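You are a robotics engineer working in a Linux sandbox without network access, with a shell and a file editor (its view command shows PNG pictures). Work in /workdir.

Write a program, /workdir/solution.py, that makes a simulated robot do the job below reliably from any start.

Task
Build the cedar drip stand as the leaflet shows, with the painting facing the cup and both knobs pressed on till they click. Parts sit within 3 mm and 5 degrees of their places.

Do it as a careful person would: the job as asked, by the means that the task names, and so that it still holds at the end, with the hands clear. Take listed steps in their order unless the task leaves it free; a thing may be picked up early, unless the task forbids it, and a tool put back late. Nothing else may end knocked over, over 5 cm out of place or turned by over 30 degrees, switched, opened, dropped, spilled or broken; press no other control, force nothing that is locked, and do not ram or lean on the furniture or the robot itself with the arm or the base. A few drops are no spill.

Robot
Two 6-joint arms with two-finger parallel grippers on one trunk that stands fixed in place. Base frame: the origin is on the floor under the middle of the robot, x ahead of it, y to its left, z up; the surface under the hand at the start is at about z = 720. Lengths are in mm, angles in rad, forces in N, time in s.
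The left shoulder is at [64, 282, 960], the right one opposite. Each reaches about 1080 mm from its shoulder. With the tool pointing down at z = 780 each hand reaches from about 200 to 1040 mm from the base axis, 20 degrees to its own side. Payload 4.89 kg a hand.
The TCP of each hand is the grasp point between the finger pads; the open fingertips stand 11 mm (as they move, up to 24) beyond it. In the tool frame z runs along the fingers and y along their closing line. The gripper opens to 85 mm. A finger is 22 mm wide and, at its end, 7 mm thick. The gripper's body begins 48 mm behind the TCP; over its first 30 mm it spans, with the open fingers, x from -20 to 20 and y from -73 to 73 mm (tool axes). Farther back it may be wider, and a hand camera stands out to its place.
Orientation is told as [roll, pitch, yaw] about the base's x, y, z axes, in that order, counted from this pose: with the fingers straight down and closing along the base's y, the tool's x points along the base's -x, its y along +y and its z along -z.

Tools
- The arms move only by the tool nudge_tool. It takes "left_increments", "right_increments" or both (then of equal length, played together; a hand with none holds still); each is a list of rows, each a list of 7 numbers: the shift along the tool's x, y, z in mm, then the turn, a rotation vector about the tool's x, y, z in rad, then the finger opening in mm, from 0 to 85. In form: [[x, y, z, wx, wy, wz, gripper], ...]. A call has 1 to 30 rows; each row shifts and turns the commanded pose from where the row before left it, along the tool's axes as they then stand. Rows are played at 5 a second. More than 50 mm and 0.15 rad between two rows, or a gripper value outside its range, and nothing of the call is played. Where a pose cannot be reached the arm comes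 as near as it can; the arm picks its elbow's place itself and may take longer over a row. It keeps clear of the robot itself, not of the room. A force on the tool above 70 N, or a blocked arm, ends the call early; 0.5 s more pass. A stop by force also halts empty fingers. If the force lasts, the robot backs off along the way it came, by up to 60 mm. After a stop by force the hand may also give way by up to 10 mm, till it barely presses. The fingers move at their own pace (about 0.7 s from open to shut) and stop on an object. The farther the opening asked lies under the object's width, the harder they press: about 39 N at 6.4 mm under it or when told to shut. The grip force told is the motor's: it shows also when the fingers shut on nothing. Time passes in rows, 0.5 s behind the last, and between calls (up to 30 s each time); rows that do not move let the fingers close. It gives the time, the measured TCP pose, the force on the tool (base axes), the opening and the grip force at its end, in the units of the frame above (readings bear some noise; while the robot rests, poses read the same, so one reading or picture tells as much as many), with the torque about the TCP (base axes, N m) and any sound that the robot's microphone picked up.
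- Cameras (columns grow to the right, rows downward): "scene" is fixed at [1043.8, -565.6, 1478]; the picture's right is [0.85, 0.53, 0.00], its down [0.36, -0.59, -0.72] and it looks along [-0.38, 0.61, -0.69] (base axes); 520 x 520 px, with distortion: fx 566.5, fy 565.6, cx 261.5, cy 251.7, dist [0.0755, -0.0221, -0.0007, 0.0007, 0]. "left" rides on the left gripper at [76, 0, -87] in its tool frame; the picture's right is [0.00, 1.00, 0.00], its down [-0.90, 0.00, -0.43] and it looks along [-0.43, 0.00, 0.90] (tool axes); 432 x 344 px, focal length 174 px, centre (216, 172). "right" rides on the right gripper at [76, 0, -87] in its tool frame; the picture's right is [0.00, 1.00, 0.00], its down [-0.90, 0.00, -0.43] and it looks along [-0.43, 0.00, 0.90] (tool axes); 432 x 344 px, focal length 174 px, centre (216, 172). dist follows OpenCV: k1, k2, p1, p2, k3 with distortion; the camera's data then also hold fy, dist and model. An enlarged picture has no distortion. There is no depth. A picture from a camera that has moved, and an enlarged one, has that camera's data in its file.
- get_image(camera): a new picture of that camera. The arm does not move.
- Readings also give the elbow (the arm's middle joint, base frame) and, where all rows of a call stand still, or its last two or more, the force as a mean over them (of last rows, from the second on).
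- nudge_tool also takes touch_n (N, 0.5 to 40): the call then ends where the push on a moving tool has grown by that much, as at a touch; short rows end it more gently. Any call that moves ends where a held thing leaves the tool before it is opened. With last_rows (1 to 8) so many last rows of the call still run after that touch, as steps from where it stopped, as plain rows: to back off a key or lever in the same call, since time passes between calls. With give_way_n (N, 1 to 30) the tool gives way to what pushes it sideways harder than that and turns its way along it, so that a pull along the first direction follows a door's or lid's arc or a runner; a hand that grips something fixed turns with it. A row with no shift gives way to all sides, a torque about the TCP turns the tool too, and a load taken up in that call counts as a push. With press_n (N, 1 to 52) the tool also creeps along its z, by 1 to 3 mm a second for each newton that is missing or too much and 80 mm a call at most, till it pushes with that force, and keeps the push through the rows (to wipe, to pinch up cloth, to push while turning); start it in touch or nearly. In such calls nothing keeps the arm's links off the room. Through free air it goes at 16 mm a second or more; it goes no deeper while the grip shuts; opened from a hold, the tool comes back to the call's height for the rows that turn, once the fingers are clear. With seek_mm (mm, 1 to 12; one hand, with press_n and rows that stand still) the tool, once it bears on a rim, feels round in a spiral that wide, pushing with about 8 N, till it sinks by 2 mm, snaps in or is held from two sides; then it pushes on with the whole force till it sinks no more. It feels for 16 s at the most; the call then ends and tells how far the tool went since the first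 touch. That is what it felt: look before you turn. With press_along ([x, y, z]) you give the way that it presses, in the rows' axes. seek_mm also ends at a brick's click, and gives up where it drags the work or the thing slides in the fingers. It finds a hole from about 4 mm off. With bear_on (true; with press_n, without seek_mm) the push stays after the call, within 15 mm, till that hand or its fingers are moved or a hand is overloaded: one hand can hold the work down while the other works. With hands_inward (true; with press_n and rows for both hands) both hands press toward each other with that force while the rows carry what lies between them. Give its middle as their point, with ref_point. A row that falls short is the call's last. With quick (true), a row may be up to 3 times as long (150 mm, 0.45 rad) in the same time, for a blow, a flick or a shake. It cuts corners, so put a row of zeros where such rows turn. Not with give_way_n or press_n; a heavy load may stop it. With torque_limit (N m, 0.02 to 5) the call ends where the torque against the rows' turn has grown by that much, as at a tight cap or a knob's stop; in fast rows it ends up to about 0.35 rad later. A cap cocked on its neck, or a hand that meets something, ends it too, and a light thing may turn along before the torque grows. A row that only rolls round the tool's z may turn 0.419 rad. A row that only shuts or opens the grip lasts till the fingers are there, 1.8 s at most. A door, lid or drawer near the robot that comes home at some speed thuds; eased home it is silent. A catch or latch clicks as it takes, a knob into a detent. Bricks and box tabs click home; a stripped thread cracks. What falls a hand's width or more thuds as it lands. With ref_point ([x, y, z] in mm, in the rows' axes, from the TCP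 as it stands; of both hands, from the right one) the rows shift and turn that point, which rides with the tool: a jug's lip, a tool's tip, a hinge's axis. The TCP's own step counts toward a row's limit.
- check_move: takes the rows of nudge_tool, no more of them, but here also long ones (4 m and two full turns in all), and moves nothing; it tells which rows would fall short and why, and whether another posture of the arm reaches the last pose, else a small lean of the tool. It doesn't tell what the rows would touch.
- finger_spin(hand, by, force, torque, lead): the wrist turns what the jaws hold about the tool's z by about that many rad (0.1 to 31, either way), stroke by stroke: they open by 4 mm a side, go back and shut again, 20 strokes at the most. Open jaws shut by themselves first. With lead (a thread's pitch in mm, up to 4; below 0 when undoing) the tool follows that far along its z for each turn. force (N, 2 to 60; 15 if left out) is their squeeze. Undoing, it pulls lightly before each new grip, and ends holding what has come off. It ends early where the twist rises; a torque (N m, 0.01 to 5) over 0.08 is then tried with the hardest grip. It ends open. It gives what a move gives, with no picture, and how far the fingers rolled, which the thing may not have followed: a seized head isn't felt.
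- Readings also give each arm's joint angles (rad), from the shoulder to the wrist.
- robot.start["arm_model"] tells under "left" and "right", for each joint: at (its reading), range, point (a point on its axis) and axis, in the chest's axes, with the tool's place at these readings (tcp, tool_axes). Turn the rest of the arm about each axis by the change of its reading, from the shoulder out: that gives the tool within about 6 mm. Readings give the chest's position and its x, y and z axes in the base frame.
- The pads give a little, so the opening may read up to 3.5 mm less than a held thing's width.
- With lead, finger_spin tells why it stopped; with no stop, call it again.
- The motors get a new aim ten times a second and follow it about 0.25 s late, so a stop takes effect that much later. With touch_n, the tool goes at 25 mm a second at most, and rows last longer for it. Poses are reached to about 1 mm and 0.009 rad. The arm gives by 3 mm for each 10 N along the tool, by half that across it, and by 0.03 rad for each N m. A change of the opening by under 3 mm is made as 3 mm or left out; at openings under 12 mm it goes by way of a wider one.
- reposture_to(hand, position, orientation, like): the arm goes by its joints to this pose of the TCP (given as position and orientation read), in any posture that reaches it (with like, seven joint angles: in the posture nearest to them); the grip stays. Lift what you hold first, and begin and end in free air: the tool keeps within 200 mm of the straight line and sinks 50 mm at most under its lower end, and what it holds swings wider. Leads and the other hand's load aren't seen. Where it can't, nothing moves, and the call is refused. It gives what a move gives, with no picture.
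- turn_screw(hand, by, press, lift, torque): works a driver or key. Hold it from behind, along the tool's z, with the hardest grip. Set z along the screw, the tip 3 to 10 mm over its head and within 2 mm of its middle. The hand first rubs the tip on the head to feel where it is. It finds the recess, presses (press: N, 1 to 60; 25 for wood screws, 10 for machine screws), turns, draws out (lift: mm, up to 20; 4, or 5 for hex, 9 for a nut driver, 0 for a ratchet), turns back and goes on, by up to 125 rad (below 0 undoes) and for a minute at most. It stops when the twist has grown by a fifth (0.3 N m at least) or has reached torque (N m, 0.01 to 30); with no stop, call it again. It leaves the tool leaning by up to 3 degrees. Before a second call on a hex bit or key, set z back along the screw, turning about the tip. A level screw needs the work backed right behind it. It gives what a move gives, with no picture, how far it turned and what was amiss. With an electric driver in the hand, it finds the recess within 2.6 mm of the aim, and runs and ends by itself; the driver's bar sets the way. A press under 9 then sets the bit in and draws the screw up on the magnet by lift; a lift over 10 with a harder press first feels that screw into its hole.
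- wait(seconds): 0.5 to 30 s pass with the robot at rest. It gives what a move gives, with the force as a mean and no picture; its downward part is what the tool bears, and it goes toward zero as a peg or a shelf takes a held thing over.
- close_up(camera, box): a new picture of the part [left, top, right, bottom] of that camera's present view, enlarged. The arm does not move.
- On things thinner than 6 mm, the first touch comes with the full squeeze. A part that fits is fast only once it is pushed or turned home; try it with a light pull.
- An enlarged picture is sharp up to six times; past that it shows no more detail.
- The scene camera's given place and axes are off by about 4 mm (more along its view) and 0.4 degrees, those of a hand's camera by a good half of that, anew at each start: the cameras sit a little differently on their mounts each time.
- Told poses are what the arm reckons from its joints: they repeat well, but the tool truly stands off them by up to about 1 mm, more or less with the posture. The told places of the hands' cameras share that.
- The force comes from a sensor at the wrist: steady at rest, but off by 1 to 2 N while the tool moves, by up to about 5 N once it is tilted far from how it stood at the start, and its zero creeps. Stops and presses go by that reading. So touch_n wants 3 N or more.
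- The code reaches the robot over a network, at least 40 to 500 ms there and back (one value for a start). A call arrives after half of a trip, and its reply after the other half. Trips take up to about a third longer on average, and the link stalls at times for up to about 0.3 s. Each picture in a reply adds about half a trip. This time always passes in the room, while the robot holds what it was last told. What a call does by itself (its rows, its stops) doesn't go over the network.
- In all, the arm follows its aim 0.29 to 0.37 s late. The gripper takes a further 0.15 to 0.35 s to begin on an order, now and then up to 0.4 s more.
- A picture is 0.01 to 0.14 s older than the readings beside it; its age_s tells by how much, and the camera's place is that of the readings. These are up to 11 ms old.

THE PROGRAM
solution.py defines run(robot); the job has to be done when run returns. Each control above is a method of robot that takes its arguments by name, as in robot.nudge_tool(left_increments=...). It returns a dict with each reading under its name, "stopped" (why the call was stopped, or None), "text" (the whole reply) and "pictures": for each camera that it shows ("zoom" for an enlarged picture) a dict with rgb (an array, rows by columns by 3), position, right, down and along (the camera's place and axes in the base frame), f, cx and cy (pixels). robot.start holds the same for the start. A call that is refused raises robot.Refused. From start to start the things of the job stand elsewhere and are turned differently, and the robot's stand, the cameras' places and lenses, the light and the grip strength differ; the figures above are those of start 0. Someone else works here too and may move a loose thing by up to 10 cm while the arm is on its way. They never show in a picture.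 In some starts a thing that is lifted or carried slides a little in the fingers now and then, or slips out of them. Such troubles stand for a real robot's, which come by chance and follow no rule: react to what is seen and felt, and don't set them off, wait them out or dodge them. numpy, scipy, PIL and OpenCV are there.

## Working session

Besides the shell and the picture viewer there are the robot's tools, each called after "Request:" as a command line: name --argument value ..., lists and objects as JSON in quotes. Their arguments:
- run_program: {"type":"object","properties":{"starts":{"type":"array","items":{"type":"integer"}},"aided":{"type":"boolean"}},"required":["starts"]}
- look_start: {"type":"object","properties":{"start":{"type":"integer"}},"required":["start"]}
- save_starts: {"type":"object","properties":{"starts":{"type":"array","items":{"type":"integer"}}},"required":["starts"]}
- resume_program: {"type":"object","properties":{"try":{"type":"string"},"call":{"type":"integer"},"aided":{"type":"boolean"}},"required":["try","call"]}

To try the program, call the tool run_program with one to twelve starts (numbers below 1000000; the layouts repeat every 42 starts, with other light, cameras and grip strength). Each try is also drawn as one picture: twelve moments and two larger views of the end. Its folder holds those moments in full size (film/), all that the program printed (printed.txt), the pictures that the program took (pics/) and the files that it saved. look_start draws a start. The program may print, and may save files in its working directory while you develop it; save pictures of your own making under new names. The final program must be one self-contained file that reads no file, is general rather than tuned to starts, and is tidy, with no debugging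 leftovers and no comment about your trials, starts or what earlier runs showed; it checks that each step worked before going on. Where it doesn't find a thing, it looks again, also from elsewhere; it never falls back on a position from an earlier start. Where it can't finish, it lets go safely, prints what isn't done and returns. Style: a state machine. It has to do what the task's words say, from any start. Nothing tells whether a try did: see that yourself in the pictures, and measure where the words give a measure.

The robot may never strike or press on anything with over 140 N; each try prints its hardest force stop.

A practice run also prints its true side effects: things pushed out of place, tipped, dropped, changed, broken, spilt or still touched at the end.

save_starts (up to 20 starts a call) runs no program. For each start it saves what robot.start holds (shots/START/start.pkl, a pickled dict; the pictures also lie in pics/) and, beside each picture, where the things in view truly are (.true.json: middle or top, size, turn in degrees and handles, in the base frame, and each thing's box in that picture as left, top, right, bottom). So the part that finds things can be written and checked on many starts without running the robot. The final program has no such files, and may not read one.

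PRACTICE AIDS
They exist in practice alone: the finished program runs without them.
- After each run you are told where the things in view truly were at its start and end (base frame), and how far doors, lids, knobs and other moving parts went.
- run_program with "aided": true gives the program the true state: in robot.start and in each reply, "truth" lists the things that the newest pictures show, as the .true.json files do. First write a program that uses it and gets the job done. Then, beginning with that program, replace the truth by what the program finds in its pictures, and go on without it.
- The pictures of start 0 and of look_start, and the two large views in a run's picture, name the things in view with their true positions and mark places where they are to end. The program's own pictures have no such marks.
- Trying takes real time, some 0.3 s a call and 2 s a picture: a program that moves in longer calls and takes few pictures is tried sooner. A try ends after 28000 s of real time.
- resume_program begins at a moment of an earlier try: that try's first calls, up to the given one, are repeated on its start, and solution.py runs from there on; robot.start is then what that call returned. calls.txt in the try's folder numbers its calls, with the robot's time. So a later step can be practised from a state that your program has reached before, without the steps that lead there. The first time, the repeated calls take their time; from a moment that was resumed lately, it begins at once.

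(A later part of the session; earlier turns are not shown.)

```bash
cd /workdir && cat src/40_arm.py src/50_parts.py
```

```text
# ---------------------------------------------------------------- the arms

UPPER_ARM, FOREARM, WRIST_SIDE, WRIST_LINK, TOOL_LENGTH = 425.0, 392.0, 134.0, 100.0, 242.0
FULL_OPEN = 85.0
PALM = Solids.box((-20, 20), (-38, 38), (-110, -48))


def fingertip(opening):
    """How far the fingertips stand beyond the TCP."""
    return np.interp(opening, (0, 25, 40, 62, 72, 85), (24.4, 24.4, 22.9, 19.0, 16.0, 11.4))


def bar(a, b, half_width):
    """A link of the fingers between two points of the tool's y-z plane."""
    along = pose(frame(b - a, np.cross(b - a, EX)), a)
    return Solids.box((-half_width, half_width), (-6, 6), (-5, np.linalg.norm(b - a) + 5), along)


def finger_solids(opening):
    """The pads, and the parallel links that carry them."""
    tip, y = fingertip(opening), opening / 2
    swing = np.degrees(np.arcsin((y - 5.4) / 57.2))
    link, inner, outer = about(EX, -swing) @ vec(0, 0, 57.2), vec(0, 12.7, -76.6), vec(0, 30.6, -83.1)
    knuckle = outer + about(EX, 40.5 - swing) @ vec(0, 31.5, -3.8)
    pads = Solids.box((-11, 11), (y, y + 7), (tip - 38, tip)) + Solids.box((-8, 8), (y + 7, y + 13), (tip - 38, tip - 6))
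    links = (bar(inner, inner + link, 19.5) + bar(outer, knuckle, 14) + bar(knuckle, outer + link, 14)
             + Solids.box((-14, 14), (y + 3, y + 26), (tip - 56, tip - 38)))
    return pads + pads.placed(at(0, 0, 0, 180)), links + links.placed(at(0, 0, 0, 180))


def hand_solids(mount):
    """The hand's rigid parts: palm, body, the camera on its stalk and the box opposite."""
    return (PALM + Solids.cylinder(42, (-200, -104))
            + Solids.box((-55, -27), (-15, 15), (-123, -85))
            + Solids.box((-14, 14), (-14, 14), (-28, 0), mount)
            + Solids.box((36, 72), (-8, 8), (-128, -100)))


class Kinematics:
    """One arm, elbow up and wrist down. Joints: swing, shoulder, elbow, pitch, lean, roll."""

    def __init__(self, foot):
        self.foot = np.asarray(foot, float)
        self.side = -np.sign(self.foot[1])

    def joints(self, T, slack=6.0):
        """The joints for a tool pose, or None where it is out of reach by `slack`."""
        z = T[:3, 2]
        wrist = T[:3, 3] - TOOL_LENGTH * z - self.foot
        spread = np.hypot(wrist[0], wrist[1])
        if spread < 2 * WRIST_SIDE:
            return None
        swing = np.arctan2(wrist[1], wrist[0]) - np.arcsin(self.side * WRIST_SIDE / spread)
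        ahead, across = vec(np.cos(swing), np.sin(swing), 0), vec(-np.sin(swing), np.cos(swing), 0)
        lean, pitch = np.arcsin(np.clip(z @ across, -1, 1)), np.arctan2(z @ ahead, -z[2])
        link = np.cos(pitch) * ahead + np.sin(pitch) * EZ
        roll = np.arctan2(T[:3, 1] @ link, -T[:3, 0] @ link)
        r, h = wrist @ ahead - WRIST_LINK * np.cos(pitch), wrist[2] - WRIST_LINK * np.sin(pitch)
        span = np.hypot(r, h)
        if span > UPPER_ARM + FOREARM - slack or span < 200 or abs(lean) > 1.3:
            return None
        if abs(roll) > 3.05 - 0.01 * slack or not -1.3 < pitch < 1.5:
            return None
        elbow = np.arccos(np.clip((span ** 2 - UPPER_ARM ** 2 - FOREARM ** 2) / (2 * UPPER_ARM * FOREARM), -1, 1))
        shoulder = np.arctan2(h, r) + np.arctan2(FOREARM * np.sin(elbow), UPPER_ARM + FOREARM * np.cos(elbow))
        return vec(swing, shoulder, elbow, pitch, lean, roll)

    def spare(self, q):
        """How much farther the arm could stretch."""
        return UPPER_ARM + FOREARM - abs(UPPER_ARM + FOREARM * np.exp(1j * q[2]))

    def chain(self, q):
        """The tool's pose and the arm's links as (start, end, radius)."""
        swing, shoulder, elbow, pitch, lean, roll = q
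        ahead, across = vec(np.cos(swing), np.sin(swing), 0), vec(-np.sin(swing), np.cos(swing), 0)
        inward = self.side * across

        def slope(angle):
            return np.cos(angle) * ahead + np.sin(angle) * EZ

        bend = self.foot + UPPER_ARM * slope(shoulder)
        end = bend + FOREARM * slope(shoulder - elbow)
        knuckle, link = end + WRIST_SIDE * inward, slope(pitch)
        wrist = knuckle + WRIST_LINK * link
        z = np.cos(lean) * slope(pitch - np.pi / 2) + np.sin(lean) * across
        x = -np.cos(roll) * link - np.sin(roll) * np.cross(z, link)
        tool = pose(np.column_stack([x, np.cross(z, x), z]), wrist + TOOL_LENGTH * z)
        links = [(self.foot + 138 * inward, bend + 138 * inward, 62), (bend, end, 50),
                 (end - 20 * inward, knuckle, 48), (knuckle - 25 * link, wrist, 46),
                 (wrist - 25 * z, wrist + 50 * z, 46)]
        return tool, links

    def link_balls(self, q):
        return np.array([[*(a + (b - a) * t), r] for a, b, r in self.chain(q)[1]
                         for t in np.linspace(0, 1, int(np.linalg.norm(b - a) / 40) + 2)])

    def link_solids(self, q):
        solids = Solids()
        for a, b, r in self.chain(q)[1]:
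            along = pose(frame(b - a, vec(0.3, 0.5, 0.8)), a)
            solids += Solids.cylinder(r, (-0.7 * r, np.linalg.norm(b - a) + 0.7 * r), along)
        return solids


def make_pads():
    """The open finger pads in the tool's frame, by which a hand's camera is set right."""
    s = Shape("any", 1.0, 0.65)
    for k in (1, -1):
        s.line((11, k * 44.0, -23), (11, k * 44.0, 5), EX, k * EY)
        s.line((11, k * 49.1, -23), (11, k * 49.1, 5), EX, -k * EY)
        s.line((-10.8, k * 42.5, -23), (-10.8, k * 42.5, 5), -k * EY, EX)
        s.line((-6, k * 42.5, 11.0), (6, k * 42.5, 11.0), -k * EY, -EZ, 0.5)
        s.line((11, k * 44.5, -26.45), (11, k * 48.7, -26.45), EX, EZ, 0.3)
        s.line((9.8, k * 44.5, 9.4), (9.8, k * 48.7, 9.4), EX, -EZ, 0.3)
    s.solid(Solids.box((-11, 11), (-42, 42), (-20, 11)), screen=False)
    return s


PADS = make_pads()


class Arm:
    """One arm with its hand and camera: what it was told, what it reads and what it holds."""

    def __init__(self, robot, name, readings):
        self.robot, self.name, self.readings = robot, name, readings
        foot = vec(*readings["chest position"]) + readings["arm_model"][name]["point"][0]
        self.kinematics = Kinematics(foot)
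        self.aim, self.grip = self.T, FULL_OPEN
        picture = robot.start["pictures"][name]
        self.mount = inv(self.T) @ View(picture).T
        self.focal, self.centre = picture["f"], vec(picture["cx"], picture["cy"])
        self.size = vec(*picture["rgb"].shape[1::-1])
        self.body = hand_solids(self.mount)
        self.body_balls = balls(self.body, 14)
        self.finger_balls = {}
        self.tint, self.calibrated, self.heard_click = np.zeros(2), False, False
        self.park = self.kinematics.joints(pose(DOWN, (470, 1.05 * foot[1], 1160)))

    def reading(self, key):
        return self.readings[f"{self.name}_{key}"]

    @property
    def T(self):
        R = Rotation.from_euler("xyz", self.reading("orientation")).as_matrix() @ DOWN
        return pose(R, self.reading("position"))

    @property
    def opening(self):
        return self.reading("opening")

    @property
    def grips(self):
        """Whether something keeps the fingers from shutting as far as they were told."""
        return self.opening > self.grip + 2.5

    def note(self, reply):
        self.readings.update(reply)
        self.heard_click |= any(sound in str(reply.get("heard")) for sound in ("snap", "click"))
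        return reply

    @property
    def joints(self):
        return self.kinematics.joints(self.aim, -20.0)

    def balls_at(self, opening):
        """Balls that line the pads, and the rest of the hand, with the room that each should keep."""
        key = round(opening)
        if key not in self.finger_balls:
            pads, links = finger_solids(key)
            self.finger_balls[key] = (balls(pads, 3.5) + vec(0, 0, 0, 1.5),
                                      np.vstack([balls(links, 7), self.body_balls]) + vec(0, 0, 0, 3.5))
        return self.finger_balls[key]

    def room(self, q, opening, obstacles, load=np.zeros((0, 4))):
        """The least spare room around the arm, the hand and its load at these joints."""
        hand = moved_balls(self.kinematics.chain(q)[0], np.vstack([*self.balls_at(opening), load]))
        lining = np.vstack([hand, self.kinematics.link_balls(q) + vec(0, 0, 0, 12.0)])
        return obstacles.room(lining)

    def ease(self, poses, opening, obstacles, load=np.zeros((0, 4))):
        """A cost for taking these poses: infinite where one is out of reach or collides."""
        joints = [self.kinematics.joints(T, 10.0) for T in poses]
        if any(q is None for q in joints) or np.ptp([q[5] for q in joints]) > 2:
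            return np.inf
        room = 10.0
        for q in joints:
            room = min(room, self.room(q, opening, obstacles, load))
            if room < 0:
                return np.inf
        return (10.0 - room) / 12 + max(40 - min(map(self.kinematics.spare, joints)), 0) / 80

    def solids_at(self, q, opening):
        pads, links = finger_solids(opening)
        return (pads + links + self.body).placed(self.kinematics.chain(q)[0]) + self.kinematics.link_solids(q)

    def solids(self, own_view=False):
        """The arm as it stands; for its own camera, only what lies before the lens."""
        if not own_view:
            return self.solids_at(self.joints, self.opening)
        pads, links = finger_solids(self.opening)
        return (pads + links + PALM).placed(self.T)

    def play(self, poses, grip=None, step=45.0, angle=0.13, **options):
        """Move through the poses in straight lines; returns the last reply."""
        self.grip = self.grip if grip is None else float(np.clip(grip, 0, FULL_OPEN))
        track = [self.aim]
        for goal in poses:
            start = track[-1]
            distance, degrees = gap(start, goal)
            n = int(np.ceil(max(distance / step, rad(degrees) / angle, 1e-9)))
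            track += [blend(start, goal, (i + 1) / n) for i in range(n)]
        for first in range(0, len(track) - 1, 30):
            piece = track[first:first + 31]
            steps = [inv(a) @ b for a, b in zip(piece, piece[1:])]
            rows = [[*map(float, s[:3, 3]), *map(float, turn_of(s[:3, :3])), self.grip] for s in steps]
            reply = self.note(self.robot.nudge_tool(**{f"{self.name}_increments": rows}, **options))
            self.aim = piece[-1]
            if reply["stopped"]:
                between = [blend(a, b, t) for a, b in zip(piece, piece[1:]) for t in np.linspace(0, 1, 11)]
                self.aim = min(between, key=lambda T: np.dot(gap(T, self.T), (1, 2)))
                break
        distance, degrees = gap(self.aim, self.T)
        if {"press_n", "give_way_n"} & set(options) or distance > 12 or degrees > 4:
            self.aim = self.T
        elif not options:
            self.aim = blend(self.aim, self.T, 0.3)
        return reply

    def reach(self, T, tolerance=0.3):
        """Come to the pose closely, trying again where the joints' steps leave an error."""
        self.play([T])
        for _ in range(5):
            error = T[:3, 3] - self.T[:3, 3]
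            if np.hypot(error[0], error[1]) < tolerance:
                break
            self.play([pose(T[:3, :3] @ turn(RANDOM.normal(size=3) * 0.001), self.aim[:3, 3] + 0.6 * error)])

    def set_fingers(self, opening):
        return self.play([self.aim], opening)

    def sees(self, point):
        """Whether the point lies well within the camera's picture."""
        local = apply(inv(self.T @ self.mount), point)
        return (abs(local[:2]) * self.focal < 0.45 * self.size * local[2]).all()

    def window(self, points, border):
        """The box of the camera's picture that holds the points."""
        local = apply(inv(self.T @ self.mount), points)
        pixels = self.centre + self.focal * local[:, :2] / np.maximum(local[:, 2:], 20)
        return enclosing_box(pixels, self.size, border * self.focal / max(np.median(local[:, 2]), 50))

    def picture(self, points=None, border=8.0):
        """A picture of the whole view, or one enlarged around the points."""
        if points is None:
            picture = self.robot.get_image(camera=self.name)["pictures"][self.name]
        else:
            picture = self.robot.close_up(camera=self.name, box=self.window(points, border))["pictures"]["zoom"]
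        view = View(picture, self.tint)
        view.T, view.screens = self.T @ self.mount, self.solids(own_view=True)
        return view

    def calibrate(self):
        """Find where the camera truly sits, from the open fingers that it sees."""
        views = [self.picture(apply(self.T, list(itertools.product((-11, 11), (42 * k, 50 * k), (-26, 12)))), 7)
                 for k in (1, -1)]
        for view in views:
            view.T, view.screens = self.mount, Solids()
        found = fit(PADS, np.eye(4), views, 5.0, 0.3, pivot=self.mount[:3, 3], tries=4000)
        self.calibrated = found.good
        if self.calibrated:
            self.mount = inv(found.T) @ self.mount


def enclosing_box(pixels, size, border):
    """A box of the picture's proportions around the pixels, for six times at the most."""
    low, high = np.clip(pixels.min(0) - border, 0, size), np.clip(pixels.max(0) + border, 0, size)
    half = size / 2 * np.clip(((high - low) / size).max(), 1 / 6, 1)
    middle = np.clip((low + high) / 2, half, size - half)
    return [round(float(x), 1) for x in (*(middle - half), *(middle + half))]


# ---------------------------------------------------------------- the parts

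class Grasp:
    """The tool's pose in a part's frame, with the width between the pads."""

    def __init__(self, T, width, cost, play):
        self.T, self.width, self.cost = T, width, cost
        self.opening = min(width + 2 * play, FULL_OPEN)


def grasps_at(point, toward, closing, width, depth, cost=0.0, play=8.0, low_camera=0.0):
    """A grasp, both ways round, whose pads meet the part at `point`, `depth` beyond the TCP."""
    axes = [frame(toward, side * closing) for side in (1, -1)]
    return [Grasp(pose(R, point - depth * R[:, 2]), width, cost + low_camera * R[2, 0], play) for R in axes]


def slanted(azimuth, tilt):
    """Approach and closing directions for a tool that leans from the part's z toward the azimuth."""
    R = about(EZ, azimuth)
    return R @ about(EY, tilt) @ -EZ, R @ EY


def base_grasps():
    """By the outside of the ring, with the weight hanging along the closing line."""
    return grasps_at(vec(0, CUP_Y, 1), -EZ, EY, 2 * RING_RADIUS, fingertip(2 * RING_RADIUS), play=5.0)


def post_grasps():
    found = []
    for azimuth, tilt, height, out in itertools.product((0, 90, 180, 270), (38, 46, 55, 70, 90), (135, 110), (4, 12)):
        cost = abs(tilt - 46) / 40 + out / 30 + (height - 110) / 100
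        found += grasps_at(about(EZ, azimuth) @ vec(out, 0, height), *slanted(azimuth, tilt),
                           24.0 if azimuth % 180 else 40.0, 8.0, cost, 6.0, low_camera=0.2)
    return found


def panel_grasps():
    found = []
    for x, tilt in itertools.product((-16, 0, 16), (-30, -20, -10, 0, 10, 20, 30)):
        found += grasps_at(vec(x, 0, PANEL_HEIGHT), *slanted(0, tilt), 6.0, 0.0, abs(x) / 30 + abs(tilt) / 40)
    return found


def cup_grasps():
    found = []
    for azimuth, tilt in itertools.product(range(0, 360, 15), (0, 15, 30, 50, 70, 90)):
        point, depth = (vec(0, 0, 52), 6.0) if tilt < 45 else (vec(0, 0, 44), 10.0)
        found += grasps_at(point, *slanted(azimuth, tilt), 56.0, depth, abs(tilt - 15) / 50)
    return found


def top_grasps():
    """One finger in the big hole and one on the edge, at the back, a side or the front."""
    found = []
    for azimuth, edge, cost in ((90, 94.0, 0.0), (0, 85.0, 0.3), (180, 85.0, 0.3), (270, 46.0, 0.8)):
        out = about(EZ, azimuth) @ EX
        for tilt, tips in itertools.product((-24, -12, 0, 12, 24), (-2.0, 5.0)):
            inner = np.sqrt(SOCK_HOLE_RADIUS ** 2 - (11 + abs(tilt) / 8) ** 2)
            toward = about(out, tilt) @ -EZ
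            point = vec(0, CUP_Y, 7) + out * (inner + edge) / 2
            depth = fingertip(edge - inner) + (tips - 7) / np.cos(rad(tilt))
            found += grasps_at(point, toward, out, edge - inner, depth, cost + abs(tilt) / 30 + (tips + 2) / 7, 6.0)
    return found


def knob_grasps():
    """Across it, deep or with the very fingertips; failing that, end to end."""
    found = []
    for azimuth, tilt in itertools.product(range(0, 360, 15), (0, 25, 50, 62, 75, 90, 110, 128)):
        depth, cost = 14.0 if tilt < 45 else 20.0 - 4.0 * np.sin(rad(tilt)) ** 4, max(tilt - 65, 0) / 40
        found += grasps_at(vec(0, 0, 18), *slanted(azimuth, tilt), 24.0, depth, cost, 6.5)
        if tilt > 45:
            found += grasps_at(vec(0, 0, 18), *slanted(azimuth, tilt), 24.0, 22.0, cost + 1.5, 4.0)
    for azimuth in range(0, 360, 15):
        found += grasps_at(vec(0, 0, 16), slanted(azimuth, 90)[0], EZ, KNOB_HEIGHT, 18.0, 3.5, 5.0)
    return found


def sock_grasps():
    """Across the handle."""
    found = []
    for tilt, roll in itertools.product((-30, -15, 0, 20, 40, 60), (-50, -25, 0, 25, 50)):
        toward, closing = (about(EY, roll) @ v for v in slanted(270, tilt))
        found += grasps_at(vec(0, -70, 7), toward, closing, 14.0, 14.0, abs(tilt - 10) / 60 + abs(roll) / 50)
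    return found


def corners(x, y, z):
    return np.array(list(itertools.product(x, y, z)), float)


class Kind:
    """What is known about one sort of part.

    colour  the material by which it is sought
    rests   the poses in which it can lie on a level surface at z = 0
    twins   moves of the part in its own frame that a first look cannot tell apart
    joint   points around the piece of it that goes into the stand
    entry   how far above its seat it first meets the stand
    lift    how far it is lifted straight up from where it lies
    spins   the turns about its axis with which it fits its seat alike
    deck    the height of its top face, if a small part could come to lie on that
    stores  the holders that the trays have for it, as (tray, pose on that tray)
    """

    def __init__(self, shape, colour, grasps, rests, twins, joint, entry, lift, spins=(0,), stores=(), deck=None):
        self.shape, self.colour, self.rests, self.twins = shape, colour, rests, twins
        self.joint, self.entry, self.lift, self.spins, self.stores = joint, entry, lift, spins, stores
        self.round, self.deck = len(spins) > 2, deck
        self.grasps = sorted(grasps, key=lambda grasp: grasp.cost)
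        self.balls = balls(shape.solids, 8)
        low, high = (self.balls[:, :3] - self.balls[:, 3:]).min(0), (self.balls[:, :3] + self.balls[:, 3:]).max(0)
        self.corners, self.middle = corners(*zip(low, high)), (low + high) / 2

    def levelled(self, T):
        """A round part's pose with its spin chosen so that its y axis points up where it lies."""
        if not self.round:
            return T
        return pose(frame(T[:3, 2], EZ if 25 < tilt_of(T) < 155 else EY), T[:3, 3])


def turned_about(point, R):
    return pose(R, point - R @ point)


def on_its_side(height, tilt=90.0, spin=0.0):
    return pose(about(EX, tilt) @ about(EZ, spin), (0, 0, height))


SAME, HALF_TURN, ALL_ROUND = np.eye(4), at(0, 0, 0, 180), range(0, 360, 15)
END_FOR_END = turned_about(vec(0, 0, POST_LENGTH / 2), about(EX, 180))
KINDS = {
    "base": Kind(BASE, "cedar", base_grasps(), [at(0, 0, BASE_HEIGHT)], [SAME, HALF_TURN],
                 corners((-85, 85), (-70, 70), (0,)), 0.0, 6.0, deck=0.0),
    "post": Kind(POST, "cedar", post_grasps(), [on_its_side(20), on_its_side(12, spin=90)],
                 [SAME, HALF_TURN, END_FOR_END, END_FOR_END @ HALF_TURN],
                 corners((-12, 12), (-20, 20), (-TENON_LENGTH, 12)), TENON_LENGTH, 50.0,
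                 stores=[(0, pose(frame(-EX, -EZ), (94, y, 28))) for y in (-19, -82)]),
    "panel": Kind(PANEL, None, panel_grasps(), [], [SAME, HALF_TURN],
                  corners((-66, 66), (-12, 12), (0, 25)), POST_LENGTH, 35.0, stores=[(0, at(-60, 70, 0, 180))]),
    "cup": Kind(CUP, "enamel", cup_grasps(), [SAME, on_its_side(24.7, 86.5)], [SAME],
                corners((-30, 30), (-30, 30), (0, 50)), RING_HEIGHT, 40.0, ALL_ROUND),
    "top": Kind(TOP, "cedar", top_grasps(), [SAME], [SAME],
                corners((-75, 75), (0, 40), (0, TOP_THICKNESS)), PIN_LENGTH, 35.0, stores=[(1, at(70, 0, 12, 90))],
                deck=TOP_THICKNESS),
    "knob": Kind(KNOB, "dark", knob_grasps(), [SAME, on_its_side(11.2, 86.0)], [SAME],
                 corners((-14, 14), (-14, 14), (0, KNOB_HEIGHT)), PIN_LENGTH - TOP_THICKNESS, 35.0, ALL_ROUND),
    "sock": Kind(SOCK, None, sock_grasps(), [], [at(0, 0, 0, yaw) for yaw in range(0, 360, 20)],
                 corners((-38, 38), (-88, 38), (0, 10)), SOCK_DEPTH, SOCK_DEPTH + 22,
                 stores=[(1, at(-90, -65, HOLDER_HEIGHT, 180))]),
}


class Part:
    """One part: its seat in the base's frame, where it is, and whether it is built in."""

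    def __init__(self, name, kind, seat):
        self.name, self.kind, self.seat = name, KINDS[kind], seat
        self.T, self.done, self.grasped = None, False, 0

    def solids(self):
        return self.kind.shape.solids.placed(self.T)


def leaflet_steps():
    """The parts in the order in which the leaflet builds them in."""
    deck = POST_LENGTH + TOP_THICKNESS
    return [Part("base", "base", SAME),
            Part("first post", "post", at(-POST_X, POST_Y, 0)),
            Part("second post", "post", at(POST_X, POST_Y, 0, 180)),
            Part("panel", "panel", at(0, POST_Y, 0)),
            Part("cup", "cup", at(0, CUP_Y, 0)),
            Part("top board", "top", at(0, 0, POST_LENGTH)),
            Part("first knob", "knob", at(-POST_X, POST_Y, deck)),
            Part("second knob", "knob", at(POST_X, POST_Y, deck)),
            Part("sock", "sock", at(0, CUP_Y, deck))]
```

```bash
cd /workdir && cat src/60_bench.py
```

```text
# ---------------------------------------------------------------- planning

APPROACH, STANDOFF = 55.0, 35.0
SHOULDER = np.eye(6)[1]
NO_LOAD = np.zeros((0, 4))


class Plan:
    """Which arm takes a part, by which grasp, and the pose in which it sets the part down.

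    `mating` tells that the goal is in the stand, `final` that the part stays there.
    """

    def __init__(self, arm, grasp, goal, cost, mating):
        self.arm, self.grasp, self.goal, self.cost = arm, grasp, goal, cost
        self.mating, self.final = mating, True


class Bench:
    """What stands on the table, and how the arms can get about among it."""

    def __init__(self, arms):
        self.arms = arms
        self.parts = leaflet_steps()
        self.base = self.parts[0]
        self.fixtures, self.bounds = Solids(), Solids.box((150, 1500), (-1200, 1200), (TABLE - 100, TABLE))
        self.middle, self.trays, self.bare_wood, self.site = None, [], None, None

    def furnish(self, trays):
        """Put in the two trays and what stands by them: rails, slot, holder and leaflet."""
        right, left = self.trays = sorted(trays, key=lambda T: T[1, 3])
        self.middle = raised(blend(right, left, 0.5), -TRAY_HEIGHT)
        self.fixtures = (TRAY.solids.placed(right) + TRAY.solids.placed(left)
                         + Solids.box((-47, -37), (-107, 7), (0, 8), right)
                         + Solids.box((62, 72), (-107, 7), (0, 8), right)
                         + Solids.box((-101, -19), (61, 79), (0, 10), right)
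                         + Solids.box((-136, -44), (-111, -19), (0, HOLDER_HEIGHT), left)
                         + LEAFLET.solids.placed(self.middle @ at(-155, 0, 0)))
        self.bounds += Solids.box((-400, 700), (560, 1200), (0, 200), self.middle)
        self.bounds += Solids.box((-100, 700), (620, 1200), (0, 390), self.middle)

    def other(self, arm):
        return self.arms[1 - self.arms.index(arm)]

    def things(self, without=()):
        return sum((p.solids() for p in self.parts if p.T is not None and p not in without), self.fixtures)

    def obstacles(self, arm, without=(), parked=False):
        other = self.other(arm)
        theirs = other.solids_at(other.park, FULL_OPEN) if parked else other.solids()
        return self.bounds + self.things(without) + theirs.grown(25.0)

    def subject(self, part):
        return Subject(part.kind.shape, part.T, self.things([part]))

    def stand(self, without=None):
        """The cedar pieces that are built in so far, as one subject in the base's frame."""
        shape = Shape("cedar", 4.0)
        pieces = [p for p in self.parts if p.done and p.kind.colour == "cedar" and p is not without]
        for part in pieces:
            shape.join(part.kind.shape, part.seat)
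        return Subject(shape, self.base.T, self.things(pieces))

    def move_stand(self, T):
        for part in self.parts:
            if part.done:
                part.T = T @ part.seat

    def twins(self, part):
        return [p for p in self.parts if p.kind is part.kind and p is not part and not p.done]

    def seats(self, part):
        if part is self.base:
            return [self.site]
        return [(self.base.T if self.base.done else self.site) @ part.seat @ at(0, 0, 0, spin) for spin in part.kind.spins]

    def lift(self, part, T):
        """How far a part has to go straight up from T; more where it sticks in the stand."""
        seats = [self.base.T @ p.seat for p in self.parts[1:] if p.kind is part.kind and self.base.done]
        inside = [S[2, 3] - T[2, 3] + part.kind.entry + 25 for S in seats if np.hypot(*(S - T)[:2, 3]) < 15]
        return max([part.kind.lift] + inside)

    def picks(self, part, T):
        """The (arm, grasp, cost) by which the part can be taken from T, the better grasps first."""
        obstacles, lift = [self.obstacles(arm, [part], parked=True) for arm in self.arms], self.lift(part, T)
        for grasp, (arm, around) in itertools.product(part.kind.grasps, zip(self.arms, obstacles)):
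            G = T @ grasp.T
            if G[2, 2] > 0.05:
                continue
            cost = arm.ease([G, backed(G, APPROACH / 2), backed(G, APPROACH)], grasp.opening, around)
            hand = moved_balls(grasp.T, arm.balls_at(grasp.width)[1])
            if cost < np.inf and part.kind.shape.solids.room(hand) > -3.2:
                cost = max(cost, arm.ease([G, raised(G, lift / 2), raised(G, lift)], grasp.width, around))
                if cost < np.inf:
                    yield arm, grasp, grasp.cost + cost

    def placing(self, arm, grasp, P, height, obstacles):
        """The cost of coming down to the tool pose P from this height, letting go and backing off."""
        cost = arm.ease([P, backed(P, APPROACH / 2), backed(P, APPROACH)], grasp.opening, obstacles)
        if cost < np.inf:
            way_down = [raised(P, h) for h in np.linspace(height, 0, 2 + int(height / 30))]
            cost = max(cost, arm.ease(way_down, grasp.width, obstacles))
        return cost + max(P[2, 2] + 0.6, 0)

    def plan(self, part, picks, goals, mating, enough=0.3):
        """The cheapest way found to bring the part to one of the goals, or None."""
        height = part.kind.entry + STANDOFF if mating else part.kind.lift
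        obstacles = {arm: self.obstacles(arm, [part], parked=True) for arm in self.arms}
        best, known = Plan(None, None, None, np.inf, mating), {}
        for arm, grasp, cost in picks:
            if grasp.cost + enough > best.cost:
                break
            for goal in goals:
                P = goal @ grasp.T
                key = arm, (np.round(P * (50, 50, 50, 1)) + 0.0).tobytes()
                if key not in known:
                    known[key] = self.placing(arm, grasp, P, height, obstacles[arm])
                if cost + known[key] < best.cost:
                    best = Plan(arm, grasp, goal, cost + known[key], mating)
        return best if best.arm else None

    def direct(self, part, T, enough=0.3):
        """A plan that takes the part from T straight to its seat."""
        return self.plan(part, self.picks(part, T), self.seats(part), part is not self.base, enough)

    def direct_or_twin(self, part, enough=0.3):
        """A direct plan, if need be after the part has changed roles with one of its kind."""
        def swap(twin):
            if part.kind.round:
                part.seat, twin.seat = twin.seat, part.seat
            else:
                part.T, twin.T = twin.T, part.T

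        plan = self.direct(part, part.T, enough)
        for twin in self.twins(part):
            if not plan and twin.T is not None:
                swap(twin)
                plan = self.direct(part, part.T, enough)
                if not plan:
                    swap(twin)
        return plan

    def small_parts(self):
        return [part for part in self.parts if part.kind.round and part.T is not None and not part.done]

    def stand_space(self):
        return Solids.box((-85, 85), (-70, 70), (-20, 200), self.base.T if self.base.done else self.site)

    def on_the_site(self):
        """A small part that lies where the stand is to be built, or too near to be taken afterwards."""
        for part in [] if self.base.done else self.small_parts():
            if self.stand_space().distances(apply(part.T, part.kind.middle[None])).min() < 70:
                return part
        return None

    def hindrance(self, part):
        """A small part without which this one could be built in."""
        for other in self.small_parts():
            if other is not part and gap(other.T, part.T)[0] < 250:
                T, other.T = other.T, None
                plan = self.direct(part, part.T, 0.6) or self.indirect(part)
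                other.T = T
                if plan:
                    return other
        return None

    def free_spots(self, part):
        """Bare places on the table and the trays, away from the stand, the roomiest first."""
        flat = GRID[::6, ::6].reshape(-1, 2)
        level = np.where(self.bare_wood[::6, ::6].ravel() > 0.8, TABLE, np.nan)
        for tray in self.trays:
            edge = (abs(apply(inv(tray), np.insert(flat, 2, 0, 1))[:, :2]) - (155, 120)).max(1)
            level = np.where(edge < -45, TABLE + TRAY_HEIGHT, np.where(edge < 45, np.nan, level))
        spots = np.column_stack([flat, level])[np.isfinite(level)]
        away = (self.things([part]) + self.bounds + self.stand_space().grown(30)).distances(spots + EZ * 45)
        away = np.where(abs(away - 45) < 0.5, np.inf, away).min(0)
        reach = np.min([np.hypot(*(spots - arm.kinematics.foot)[:, :2].T) for arm in self.arms], 0)
        worth = np.minimum(away, 130) - 0.3 * abs(reach - 620) - 0.04 * np.hypot(*(spots - part.T[:3, 3])[:, :2].T)
        chosen = []
        for i in np.argsort(-worth):
            if away[i] > 50 and all(np.linalg.norm(spots[i] - spot) > 80 for spot in chosen):
                chosen.append(spots[i])
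        return chosen[:14]

    def stops(self, part, on_table=True):
        """Where the part can be set down to be taken anew, as (alike poses, mating)."""
        kind = part.kind
        if kind is KINDS["post"]:
            for twin in self.twins(part):
                yield self.seats(twin), True
        for spot, rest in itertools.product(self.free_spots(part) if on_table else [], kind.rests):
            centred = shifted(rest, -apply(rest, kind.middle) * (1, 1, 0))
            poses = [at(*spot, yaw) @ centred for yaw in range(0, 360, 15)]
            if kind.round and tilt_of(rest) < 1:
                yield poses, False
                continue
            around = self.things([part])
            for T in poses[::2]:
                if around.room(moved_balls(raised(T, 3), kind.balls)) > 2:
                    yield [T], False

    def indirect(self, part, picks=None, on_table=True):
        """The first leg of a way by which the part is set down and taken anew, or None."""
        picks = picks or list(self.picks(part, part.T))
        for goals, mating in self.stops(part, on_table) if picks else []:
            first = self.plan(part, picks, goals, mating, 0.6)
            second = first and self.direct(part, part.kind.levelled(first.goal), 0.6)
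            if second:
                first.final, first.cost = False, first.cost + second.cost + 1.0
                return first
        return None

    def sites(self):
        """Poses for the base between the trays, the handiest first."""
        toward = self.middle[:3, 3] - self.arms[1].kinematics.foot
        handy = np.degrees(np.arctan2(toward[1], toward[0])) + 8 - yaw_of(self.middle)
        options = itertools.product((180, 0), range(-40, 41, 8), (16, 44))
        for flip, swing, space in sorted(options, key=lambda o: abs(o[1]) + o[2] / 2 - o[0] / 6):
            yaw = handy + flip + swing
            depth = 85 * abs(np.cos(rad(yaw))) + 70 * abs(np.sin(rad(yaw)))
            yield self.middle @ at(depth + space - 155, 0, BASE_HEIGHT, yaw)

    def order_posts(self, site):
        """The farther post goes in first, so that the nearer mortise is free to turn it in."""
        posts = [part for part in self.parts if part.kind is KINDS["post"]]
        foot = self.arms[1].kinematics.foot
        seats = sorted((post.seat for post in posts), key=lambda S: -np.linalg.norm((site @ S)[:3, 3] - foot))
        for post, seat in zip(posts, seats):
            post.seat = seat

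    def rehearse(self, site, limit):
        """The cost of building the stand at this site, as far as it stays under the limit."""
        saved = [(part.T, part.done) for part in self.parts]
        self.order_posts(site)
        lining = moved_balls(site, self.base.kind.balls)
        total = sum(1.0 for p in self.parts[1:] if p.T is not None and p.solids().room(lining) < 55 and p.kind.round)
        self.base.T, self.base.done = site, True
        for part in self.parts[1:]:
            if part.T is not None and part.kind is not KINDS["knob"] and total < limit:
                plan = self.direct_or_twin(part, 0.6) or self.indirect(part, on_table=False)
                total += plan.cost if plan else 3.0 if part.kind.round else 6.0
            part.T, part.done = site @ part.seat, True
        for part, (T, done) in zip(self.parts, saved):
            part.T, part.done = T, done
        return total

    def choose_site(self):
        best = np.inf
        for site in self.sites():
            cost = self.rehearse(site, best)
            if cost < best:
                best, self.site = cost - 0.2, site
        self.order_posts(self.site)

    def route(self, arm, end, obstacles, load, margins):
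        """Joint poses that lead to `end` over everything, or None."""
        start, opening = arm.joints, max(arm.opening, arm.grip)
        first, last = (arm.room(q, opening, obstacles, load) for q in (start, end))

        def track(vias):
            joints = [start]
            for q in [*vias, end]:
                rows = int((abs(q - joints[-1]) / vec(0.05, 0.05, 0.06, 0.11, 0.11, 0.12)).max()) + 1
                joints += list(np.linspace(joints[-1], q, 2 * rows + 1)[1:]) + [q, q]
            return joints[:-2]

        def free(joints, margin):
            points = np.array([arm.kinematics.chain(q)[0][:3, 3] for q in joints])
            gone = np.cumsum(np.linalg.norm(np.diff(points, axis=0, prepend=points[:1]), axis=1))
            needed = np.minimum(np.minimum(first + 0.15 * gone, last + 0.15 * (gone[-1] - gone)) - 1.5, margin)
            return points[:, 0].min() > 300 and all(
                arm.room(joints[i], opening, obstacles, load) > needed[i] for i in RANDOM.permutation(len(joints)))

        ways = [[]] + [[start + a * SHOULDER, end + b * SHOULDER] for lift in (0.02, 0.06, 0.13, 0.23, 0.36, 0.5)
                       for a, b in ((lift, lift / 8), (lift / 8, lift), (lift, lift))]
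        for margin, vias in itertools.product(margins, ways):
            if free(track(vias), margin):
                return track(vias)[2::2]
        for _ in range(200):
            vias = [q + RANDOM.normal(size=6) * vec(0.12, 0, 0.2, 0.15, 0.15, 0) + RANDOM.uniform(0.05, 0.5) * SHOULDER
                    for q in (start, end)]
            if all(arm.kinematics.joints(arm.kinematics.chain(q)[0]) is not None for q in vias):
                if free(track(vias), 8.0):
                    return track(vias)[2::2]
        return None

    def travel(self, arm, ends, load=NO_LOAD, margins=(30.0, 14.0), keep_off=Solids()):
        """Bring an arm to the first of these sets of joints to which there is a free way."""
        routes = (self.route(arm, q, self.obstacles(arm) + keep_off, load, margins) for q in ends if q is not None)
        joints = next(filter(None, routes), None)
        if joints is None:
            raise Setback(f"the {arm.name} arm finds no free way")
        if abs(joints[-1] - arm.joints).max() < 0.004:
            return
        poses = [arm.kinematics.chain(q)[0] for q in joints]
        reply = arm.play(poses, step=49.0, angle=0.145)
        if reply["stopped"] or gap(arm.T, poses[-1])[0] > 8:
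            raise Setback(f"the {arm.name} arm was stopped on its way: {reply['stopped']}")

    def go(self, arm, T, opening=None, *how):
        """Travel to a pose; the fingers are first set to the opening, where there is room for that."""
        if opening is not None and arm.room(arm.joints, opening, self.obstacles(arm)) < 5:
            self.park(arm)
        if opening is not None:
            arm.set_fingers(opening)
        self.travel(arm, [arm.kinematics.joints(T, 0.0)], *how)

    def park(self, arm):
        self.travel(arm, [arm.park])
```

```bash
cd /workdir && cat src/70_lookout.py
```

```text
# ---------------------------------------------------------------- looking

WAYS = np.array([about(EZ, azimuth) @ about(EY, -height) @ EX
                 for azimuth in range(0, 360, 20) for height in (18, 32, 46, 60, 74)])
ROUND_AXES = [EZ, -EZ] + [about(EZ, yaw) @ about(EY, tilt) @ EZ
                          for tilt, step in ((86, 24), (45, 45), (130, 45)) for yaw in range(0, 360, step)]


class Sight:
    """A piece of the scene, given by points around it, and the subjects to be seen in it."""

    def __init__(self, points, border, subjects):
        self.points, self.border, self.subjects = points, border, subjects
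        self.centre = (points.min(0) + points.max(0)) / 2
        self.radius = np.linalg.norm(points - self.centre, axis=1).max() + border
        self.distance = max(185.0, 2.2 * self.radius + 20)
        self.seen = [[s.visible(self.centre + self.distance * way, self.centre, self.radius) for s in subjects]
                     for way in WAYS]
        self.plenty = 0.75 * np.max([[len(points) for points in row] for row in self.seen], 0) + 1

    def worth(self, eye, counts, taken):
        """From 0 to 1, what a view from the eye adds to those already taken."""
        value = np.sqrt(np.minimum(np.array(counts) / self.plenty, 1).prod())
        for view in taken:
            value *= ramp(np.linalg.norm(np.cross(unit(eye - self.centre), unit(view.eye - self.centre))), 0.25, 0.85)
        return value

    def worth_of(self, view, taken):
        counts = [view.shows(s.visible(view.eye, self.centre, self.radius)).sum() for s in self.subjects]
        return self.worth(view.eye, counts, taken)


class Lookout:
    """Takes the hands' cameras about, and finds and measures things with them."""

    def __init__(self, bench):
        self.bench, self.overview, self.table = bench, [], None
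        self.fresh, self.shift, self.liking = False, np.zeros(3), np.ones(len(WAYS))

    def vary(self):
        """Look from other places than before."""
        self.shift, self.liking = RANDOM.uniform(-1, 1, 3) * (50, 60, 0), RANDOM.uniform(0.55, 1, len(WAYS))

    def picture(self, arm, sight=None):
        view = arm.picture(sight.points, sight.border) if sight else arm.picture()
        view.screens = view.screens + self.bench.other(arm).solids()
        return view

    def survey(self, arms):
        """Wide pictures of the whole table from above."""
        self.overview, self.fresh = [], True
        for arm in arms:
            self.bench.park(arm)
            arm.set_fingers(FULL_OPEN)
        for arm in arms:
            side, views = np.sign(arm.kinematics.foot[1]), []
            for x, y, lean in ((570, 420, -6), (800, 330, -8), (740, 60, -5)):
                T = pose(about(EY, -lean) @ DOWN, vec(x, y * side, 1075) + self.shift)
                q = arm.kinematics.joints(T)
                if q is not None and arm.room(q, FULL_OPEN, self.bench.obstacles(arm)) > 10:
                    self.bench.travel(arm, [q])
                    if not arm.calibrated:
                        arm.calibrate()
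                    views.append(self.picture(arm))
            cast = colour_cast(views) if views else np.zeros(2)
            arm.tint = arm.tint + cast
            for view in views:
                view.balance(cast)
            self.overview += views
            self.bench.park(arm)

    def find_fixtures(self):
        """Find the trays and the collecting cup; tells whether that worked."""
        bench, views = self.bench, self.overview
        field = np.maximum(level_map(views, "grey", TABLE + TRAY_HEIGHT), level_map(views, "cedar", TABLE + 30))
        pair = TRAY.solids.placed(at(0, 245, 0)) + TRAY.solids.placed(at(0, -245, 0))
        best = None
        for _, T in footprints(field, pair, at(0, 0, TABLE + TRAY_HEIGHT), range(-15, 16, 3), True, 4):
            fits = [fit(TRAY, T @ at(0, y, 0), views, (14, 14, 1), (0.2, 0.2, 3)) for y in (-245, 245)]
            if not best or sum(f.share for f in fits) > sum(f.share for f in best):
                best = fits
        if not best or not all(f.good for f in best):
            return False
        bench.furnish([at(*f.T[:2, 3], TABLE + TRAY_HEIGHT, yaw_of(f.T)) for f in best])
        away = bench.fixtures.distances(np.insert(CELLS, 2, TABLE + 5, 1)).min(0).reshape(GRID.shape[:2])
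        self.table = (abs(GRID - bench.middle[:2, 3] - (22, 8)) < (378, 540)).all(-1)
        bench.bare_wood = ndimage.uniform_filter(level_map(views, "wood", TABLE) * self.table, 25)
        field = level_map(views, "grey", TABLE + 48) * (away > 20)
        for _, T in footprints(field, BOWL.solids, at(0, 0, TABLE), [0], self.table, 4):
            found = fit(BOWL, T, views, (16, 16, 2), 0.5)
            if found.good:
                bench.fixtures += BOWL.solids.placed(found.T).grown(4)
        return True

    def traces_of(self, kind, others):
        """(Score, pose) for the places where the wide pictures show a part's colour and outline."""
        found = []
        if kind.round:
            radius, decks = kind.corners[:, 0].max(), [p for p in self.bench.parts if p.done and p.kind.deck is not None]
            for floor, weight in [(TABLE + 2, 1.0)] + [(p.T[2, 3] + p.kind.deck, 0.6) for p in decks]:
                field = level_map(self.overview, kind.colour, floor + radius, others.grown(-2))
                region = self.table
                if weight < 1:
                    region = self.bench.stand_space().distances(np.insert(CELLS, 2, floor, 1)).reshape(field.shape) < 0
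                found += [(weight * score, pose(p=vec(*place, floor + radius) - kind.middle))
                          for score, place in blobs(field, radius, 4 * round(0.36 * radius + 1), region, 12)]
            return found
        for rest, height in itertools.product(kind.rests, (4, 18)):
            T = shifted(rest, vec(0, 0, TABLE + height) - apply(rest, kind.middle) * (1, 1, 0))
            field = level_map(self.overview, kind.colour, apply(T, kind.corners)[:, 2].max() - 4, others.grown(-2))
            found += footprints(field * self.table, kind.shape.solids, T, range(0, 360, 8), self.table, 30)
        return found

    def find_stand(self):
        """Find the stand anew in the wide pictures."""
        bench, stand = self.bench, self.bench.stand()
        loose = bench.things([part for part in bench.parts if part.done])
        found = stand.fit(self.overview, (4, 4, 1), (0.3, 0.3, 2), np.zeros(3))
        if not found.good:
            traces = sorted(self.traces_of(bench.base.kind, loose), key=lambda pair: -pair[0])[:10]
            starts = [at(*T[:2, 3], stand.T[2, 3], yaw_of(T) + flip) for _, T in traces for flip in (0, 180)]
            found = Subject(stand.shape, stand.T, loose).fit(
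                self.overview, (10, 10, 1), (0.3, 0.3, 5), np.zeros(3), [found.T] + starts)
        if found.share < 0.28:
            raise Setback("the stand is not found")
        bench.move_stand(at(*found.T[:2, 3], stand.T[2, 3], yaw_of(found.T)))

    def place_parts(self, parts):
        """Note where the wide pictures suggest that these parts lie."""
        for part in parts:
            part.T = None if part.kind.round else part.T
        for part in sorted(parts, key=lambda p: p.kind.round):
            part.T = next(iter(self.guesses(part)), None)

    def guesses(self, part):
        """Poses in which the part may lie, by the wide pictures, the likeliest first."""
        bench, kind = self.bench, part.kind
        others = bench.things([part])
        found = [(1.0, bench.trays[tray] @ T) for tray, T in kind.stores] + self.traces_of(kind, others)
        found += [] if part.T is None else [(1.1, part.T)]
        found += [(0.3, bench.seats(part)[0])] if part.grasped else []
        taken = sum((p.solids() for p in bench.parts if p.T is not None and p is not part), bench.bounds)
        found = [pair for pair in found if taken.distances(apply(pair[1], kind.middle[None])).min() > 1]
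        found = sorted(found, key=lambda pair: -pair[0])[:14]
        if kind.colour == "cedar":
            fits = [(score, fit(kind.shape, T, self.overview, 8.0, 4.0, others, kind.middle)) for score, T in found]
            found = sorted(((score + 2 * f.share, f.T) for score, f in fits if f.share > 0.25), key=lambda pair: -pair[0])
        poses = []
        for _, T in found:
            if all(np.linalg.norm(apply(T, kind.middle) - apply(P, kind.middle)) > 22 for P in poses):
                poses.append(T)
        return poses[:4]

    def viewpoints(self, arm, sight, taken, elevation, keep_off):
        """Joints from which the arm's camera adds to the views taken, the best first."""
        other, obstacles = self.bench.other(arm).solids(), self.bench.obstacles(arm) + keep_off
        liking = self.liking * np.exp(-((np.degrees(np.arcsin(WAYS[:, 2])) - elevation) / 55) ** 2)

        def worth(i, scale, seen):
            eye = sight.centre + scale * sight.distance * WAYS[i]
            seen = seen or [s.visible(eye, sight.centre, sight.radius) for s in sight.subjects]
            return liking[i] * sight.worth(eye, [(~other.hide(eye, points)).sum() for points in seen], taken) + 1e-6

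        costs = -np.log([worth(i, 1.0, seen) for i, seen in enumerate(sight.seen)])
        found = [(3.0, None)]
        for i, scale in itertools.product(np.argsort(costs), (1.0, 1.3, 1.7)):
            least, options = found[:3][-1][0] - 0.6 * np.log(scale) - costs[i], []
            for roll, above in itertools.product(range(0, 360, 30), (16, 28)) if least > 0 else ():
                R = frame(-WAYS[i], -EZ) @ about(EZ, roll) @ about(EX, -above)
                q = arm.kinematics.joints(pose(R, sight.centre + scale * sight.distance * WAYS[i]) @ inv(arm.mount), 12)
                if q is not None:
                    options.append((0.1 * abs(q - arm.joints).max() + above / 300, q))
            for cost, q in sorted(options, key=lambda option: option[0]):
                if cost < least and arm.room(q, arm.opening, obstacles) > 18:
                    found.append((cost + 0.6 * np.log(scale) - np.log(worth(i, scale, None)), q))
                    found.sort(key=lambda option: option[0])
                    break
        return [q for cost, q in found[:3] if cost < 3.0]

    def two_views(self, sight, movers, elevation, keep_off=Solids(), anew=False):
        """Pictures of the sight from two sides, from where the cameras are if that will do."""
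        views = []
        for arm in [] if anew else self.bench.arms:
            if np.linalg.norm(arm.T[:3, 3] - sight.centre) < 1.8 * sight.distance and arm.sees(sight.centre):
                view = self.picture(arm, sight)
                if sight.worth_of(view, views) > 0.45:
                    views.append(view)
        for arm in movers:
            while len(views) < 2:
                places = self.viewpoints(arm, sight, views, elevation, keep_off)
                if not places:
                    break
                self.bench.travel(arm, places, keep_off=keep_off)
                views.append(self.picture(arm, sight))
        if not views:
            raise Setback("no camera finds a place to look from")
        return views

    def examine(self, part, guess):
        """Look at a part closely from two sides; tells whether it is there, and notes its pose."""
        bench, kind = self.bench, part.kind
        part.T, middle = guess, apply(guess, kind.middle)
        arms = sorted(bench.arms, key=lambda arm: np.linalg.norm(middle - arm.kinematics.foot))
        bench.park(arms[1])
        subject = bench.subject(part)
        views = self.two_views(Sight(apply(guess, kind.corners), 16.0, [subject]), arms, 52.0)
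        if kind.round:
            turns = [guess[:3, :3]] + [frame(axis, vec(0.1, 0.2, 1)) for axis in ROUND_AXES]
            centres = middle, thickest(views, kind.colour, middle)
            starts = [pose(R, centre - R @ kind.middle) for R in turns for centre in centres]
            found = subject.fit(views, kind.middle[2] / 5 + 2, (14, 14, 0.1), kind.middle, starts)
        else:
            found = subject.fit(views, 9.0, 7.0, kind.middle, [guess @ twin for twin in kind.twins])
        part.T = kind.levelled(found.T) if found.good else None
        return part.T is not None

    def anchor(self, views, centre, shift, without=None):
        """Set each view right by the stand that it shows; returns those for which that worked."""
        bench, stand = self.bench, self.bench.stand(without)
        pivot = apply(inv(stand.T), centre)
        fits = [stand.fit([view], (shift, shift, 0.5), (0.25, 0.25, shift / 3), pivot) for view in views]
        kept = [(view, found) for view, found in zip(views, fits) if found.good]
        if kept:
            surest = max((found for _, found in kept), key=Fit.worth).T
            T = at(0, 0, stand.T[2, 3], yaw_of(surest))
            bench.move_stand(shifted(T, (apply(surest, pivot) - apply(T, pivot)) * (1, 1, 0)))
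        for view, found in kept:
            view.T = bench.base.T @ inv(found.T) @ view.T
        return [view for view, _ in kept]
```

```bash
cd /workdir && ls runs | tr '\n' ' '; echo; grep -n "SETBACK\|^== next_step" runs/009_start7/log.txt | cut -c1-120; cat runs/009_start7/printed.txt | head -30
```

```text
002_start1 003_start6 004_start0 005_start0 006_start0 006_start10 007_start1 007_start11 007_start13 007_start17 007_start19 007_start2 007_start3 007_start6 007_start7 007_start9 008_start1 009_start0 009_start13 009_start2 009_start3 009_start6 009_start7 010_start2 011_start2 012_start13 
26:== next_step [] call 24 cpu 55
57:== next_step [base] call 45 cpu 59
101:== next_step [first post] call 77 cpu 70
151:== next_step [first post] call 110 cpu 76
205:== next_step [second post] call 148 cpu 87
303:!! SETBACK it does not go into its seat
362:!! SETBACK it has slipped out of the fingers
378:== next_step [panel] call 292 cpu 125
437:== next_step [panel] call 335 cpu 134
486:== next_step [cup] call 368 cpu 148
536:== next_step [top board] call 405 cpu 155
599:== next_step [first knob] call 449 cpu 167
660:== next_step [second knob] call 489 cpu 179
686:!! SETBACK it is not made out in the fingers
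706:!! SETBACK it is not made out in the fingers
727:== next_step [sock] call 538 cpu 189
749:!! SETBACK the right arm was stopped on its way: None
814:!! SETBACK it does not sit in its place
830:== next_step [sock] call 621 cpu 226
856:!! SETBACK the stand is not where it was
866:!! SETBACK the stand is not found
874:!! SETBACK the stand is not found
882:!! SETBACK the stand is not found
891:!! SETBACK the left arm finds no free way
setback with the panel: it does not go into its seat
setback with the panel: it has slipped out of the fingers
setback with the sock: it is not made out in the fingers
setback with the sock: it is not made out in the fingers
setback with the sock: the right arm was stopped on its way: None
setback with the sock: it does not sit in its place
setback with the sock: the stand is not where it was
setback with the sock: the stand is not found
setback with the sock: the stand is not found
setback with the sock: the stand is not found
setback with the sock: the left arm finds no free way
not done: sock
```

```bash
cd /workdir && grep -n "SETBACK\|^== next_step" runs/009_start0/log.txt | cut -c1-120; grep -n "SETBACK\|^== next_step" runs/009_start6/log.txt | cut -c1-120
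```

```text
26:== next_step [] call 24 cpu 47
57:== next_step [base] call 45 cpu 51
121:== next_step [first post] call 93 cpu 67
173:== next_step [second post] call 130 cpu 76
202:!! SETBACK it meets something above its seat
267:== next_step [panel] call 199 cpu 92
314:== next_step [cup] call 229 cpu 102
367:== next_step [top board] call 267 cpu 110
467:!! SETBACK it does not go into its seat
526:== next_step [first knob] call 389 cpu 134
590:== next_step [second knob] call 433 cpu 145
644:== next_step [sock] call 473 cpu 154
26:== next_step [] call 24 cpu 56
55:== next_step [second knob] call 43 cpu 62
89:== next_step [base] call 67 cpu 66
149:== next_step [first post] call 114 cpu 84
200:== next_step [second post] call 150 cpu 95
310:!! SETBACK it does not go into its seat
409:!! SETBACK it does not go into its seat
429:== next_step [panel] call 336 cpu 129
522:!! SETBACK it does not go into its seat
622:!! SETBACK it does not go into its seat
642:== next_step [panel] call 505 cpu 164
743:!! SETBACK it does not go into its seat
812:!! SETBACK it is not made out in the fingers
831:!! SETBACK something is in the way where it is to be set down
841:!! SETBACK the stand is not found
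850:!! SETBACK the stand is not found
```

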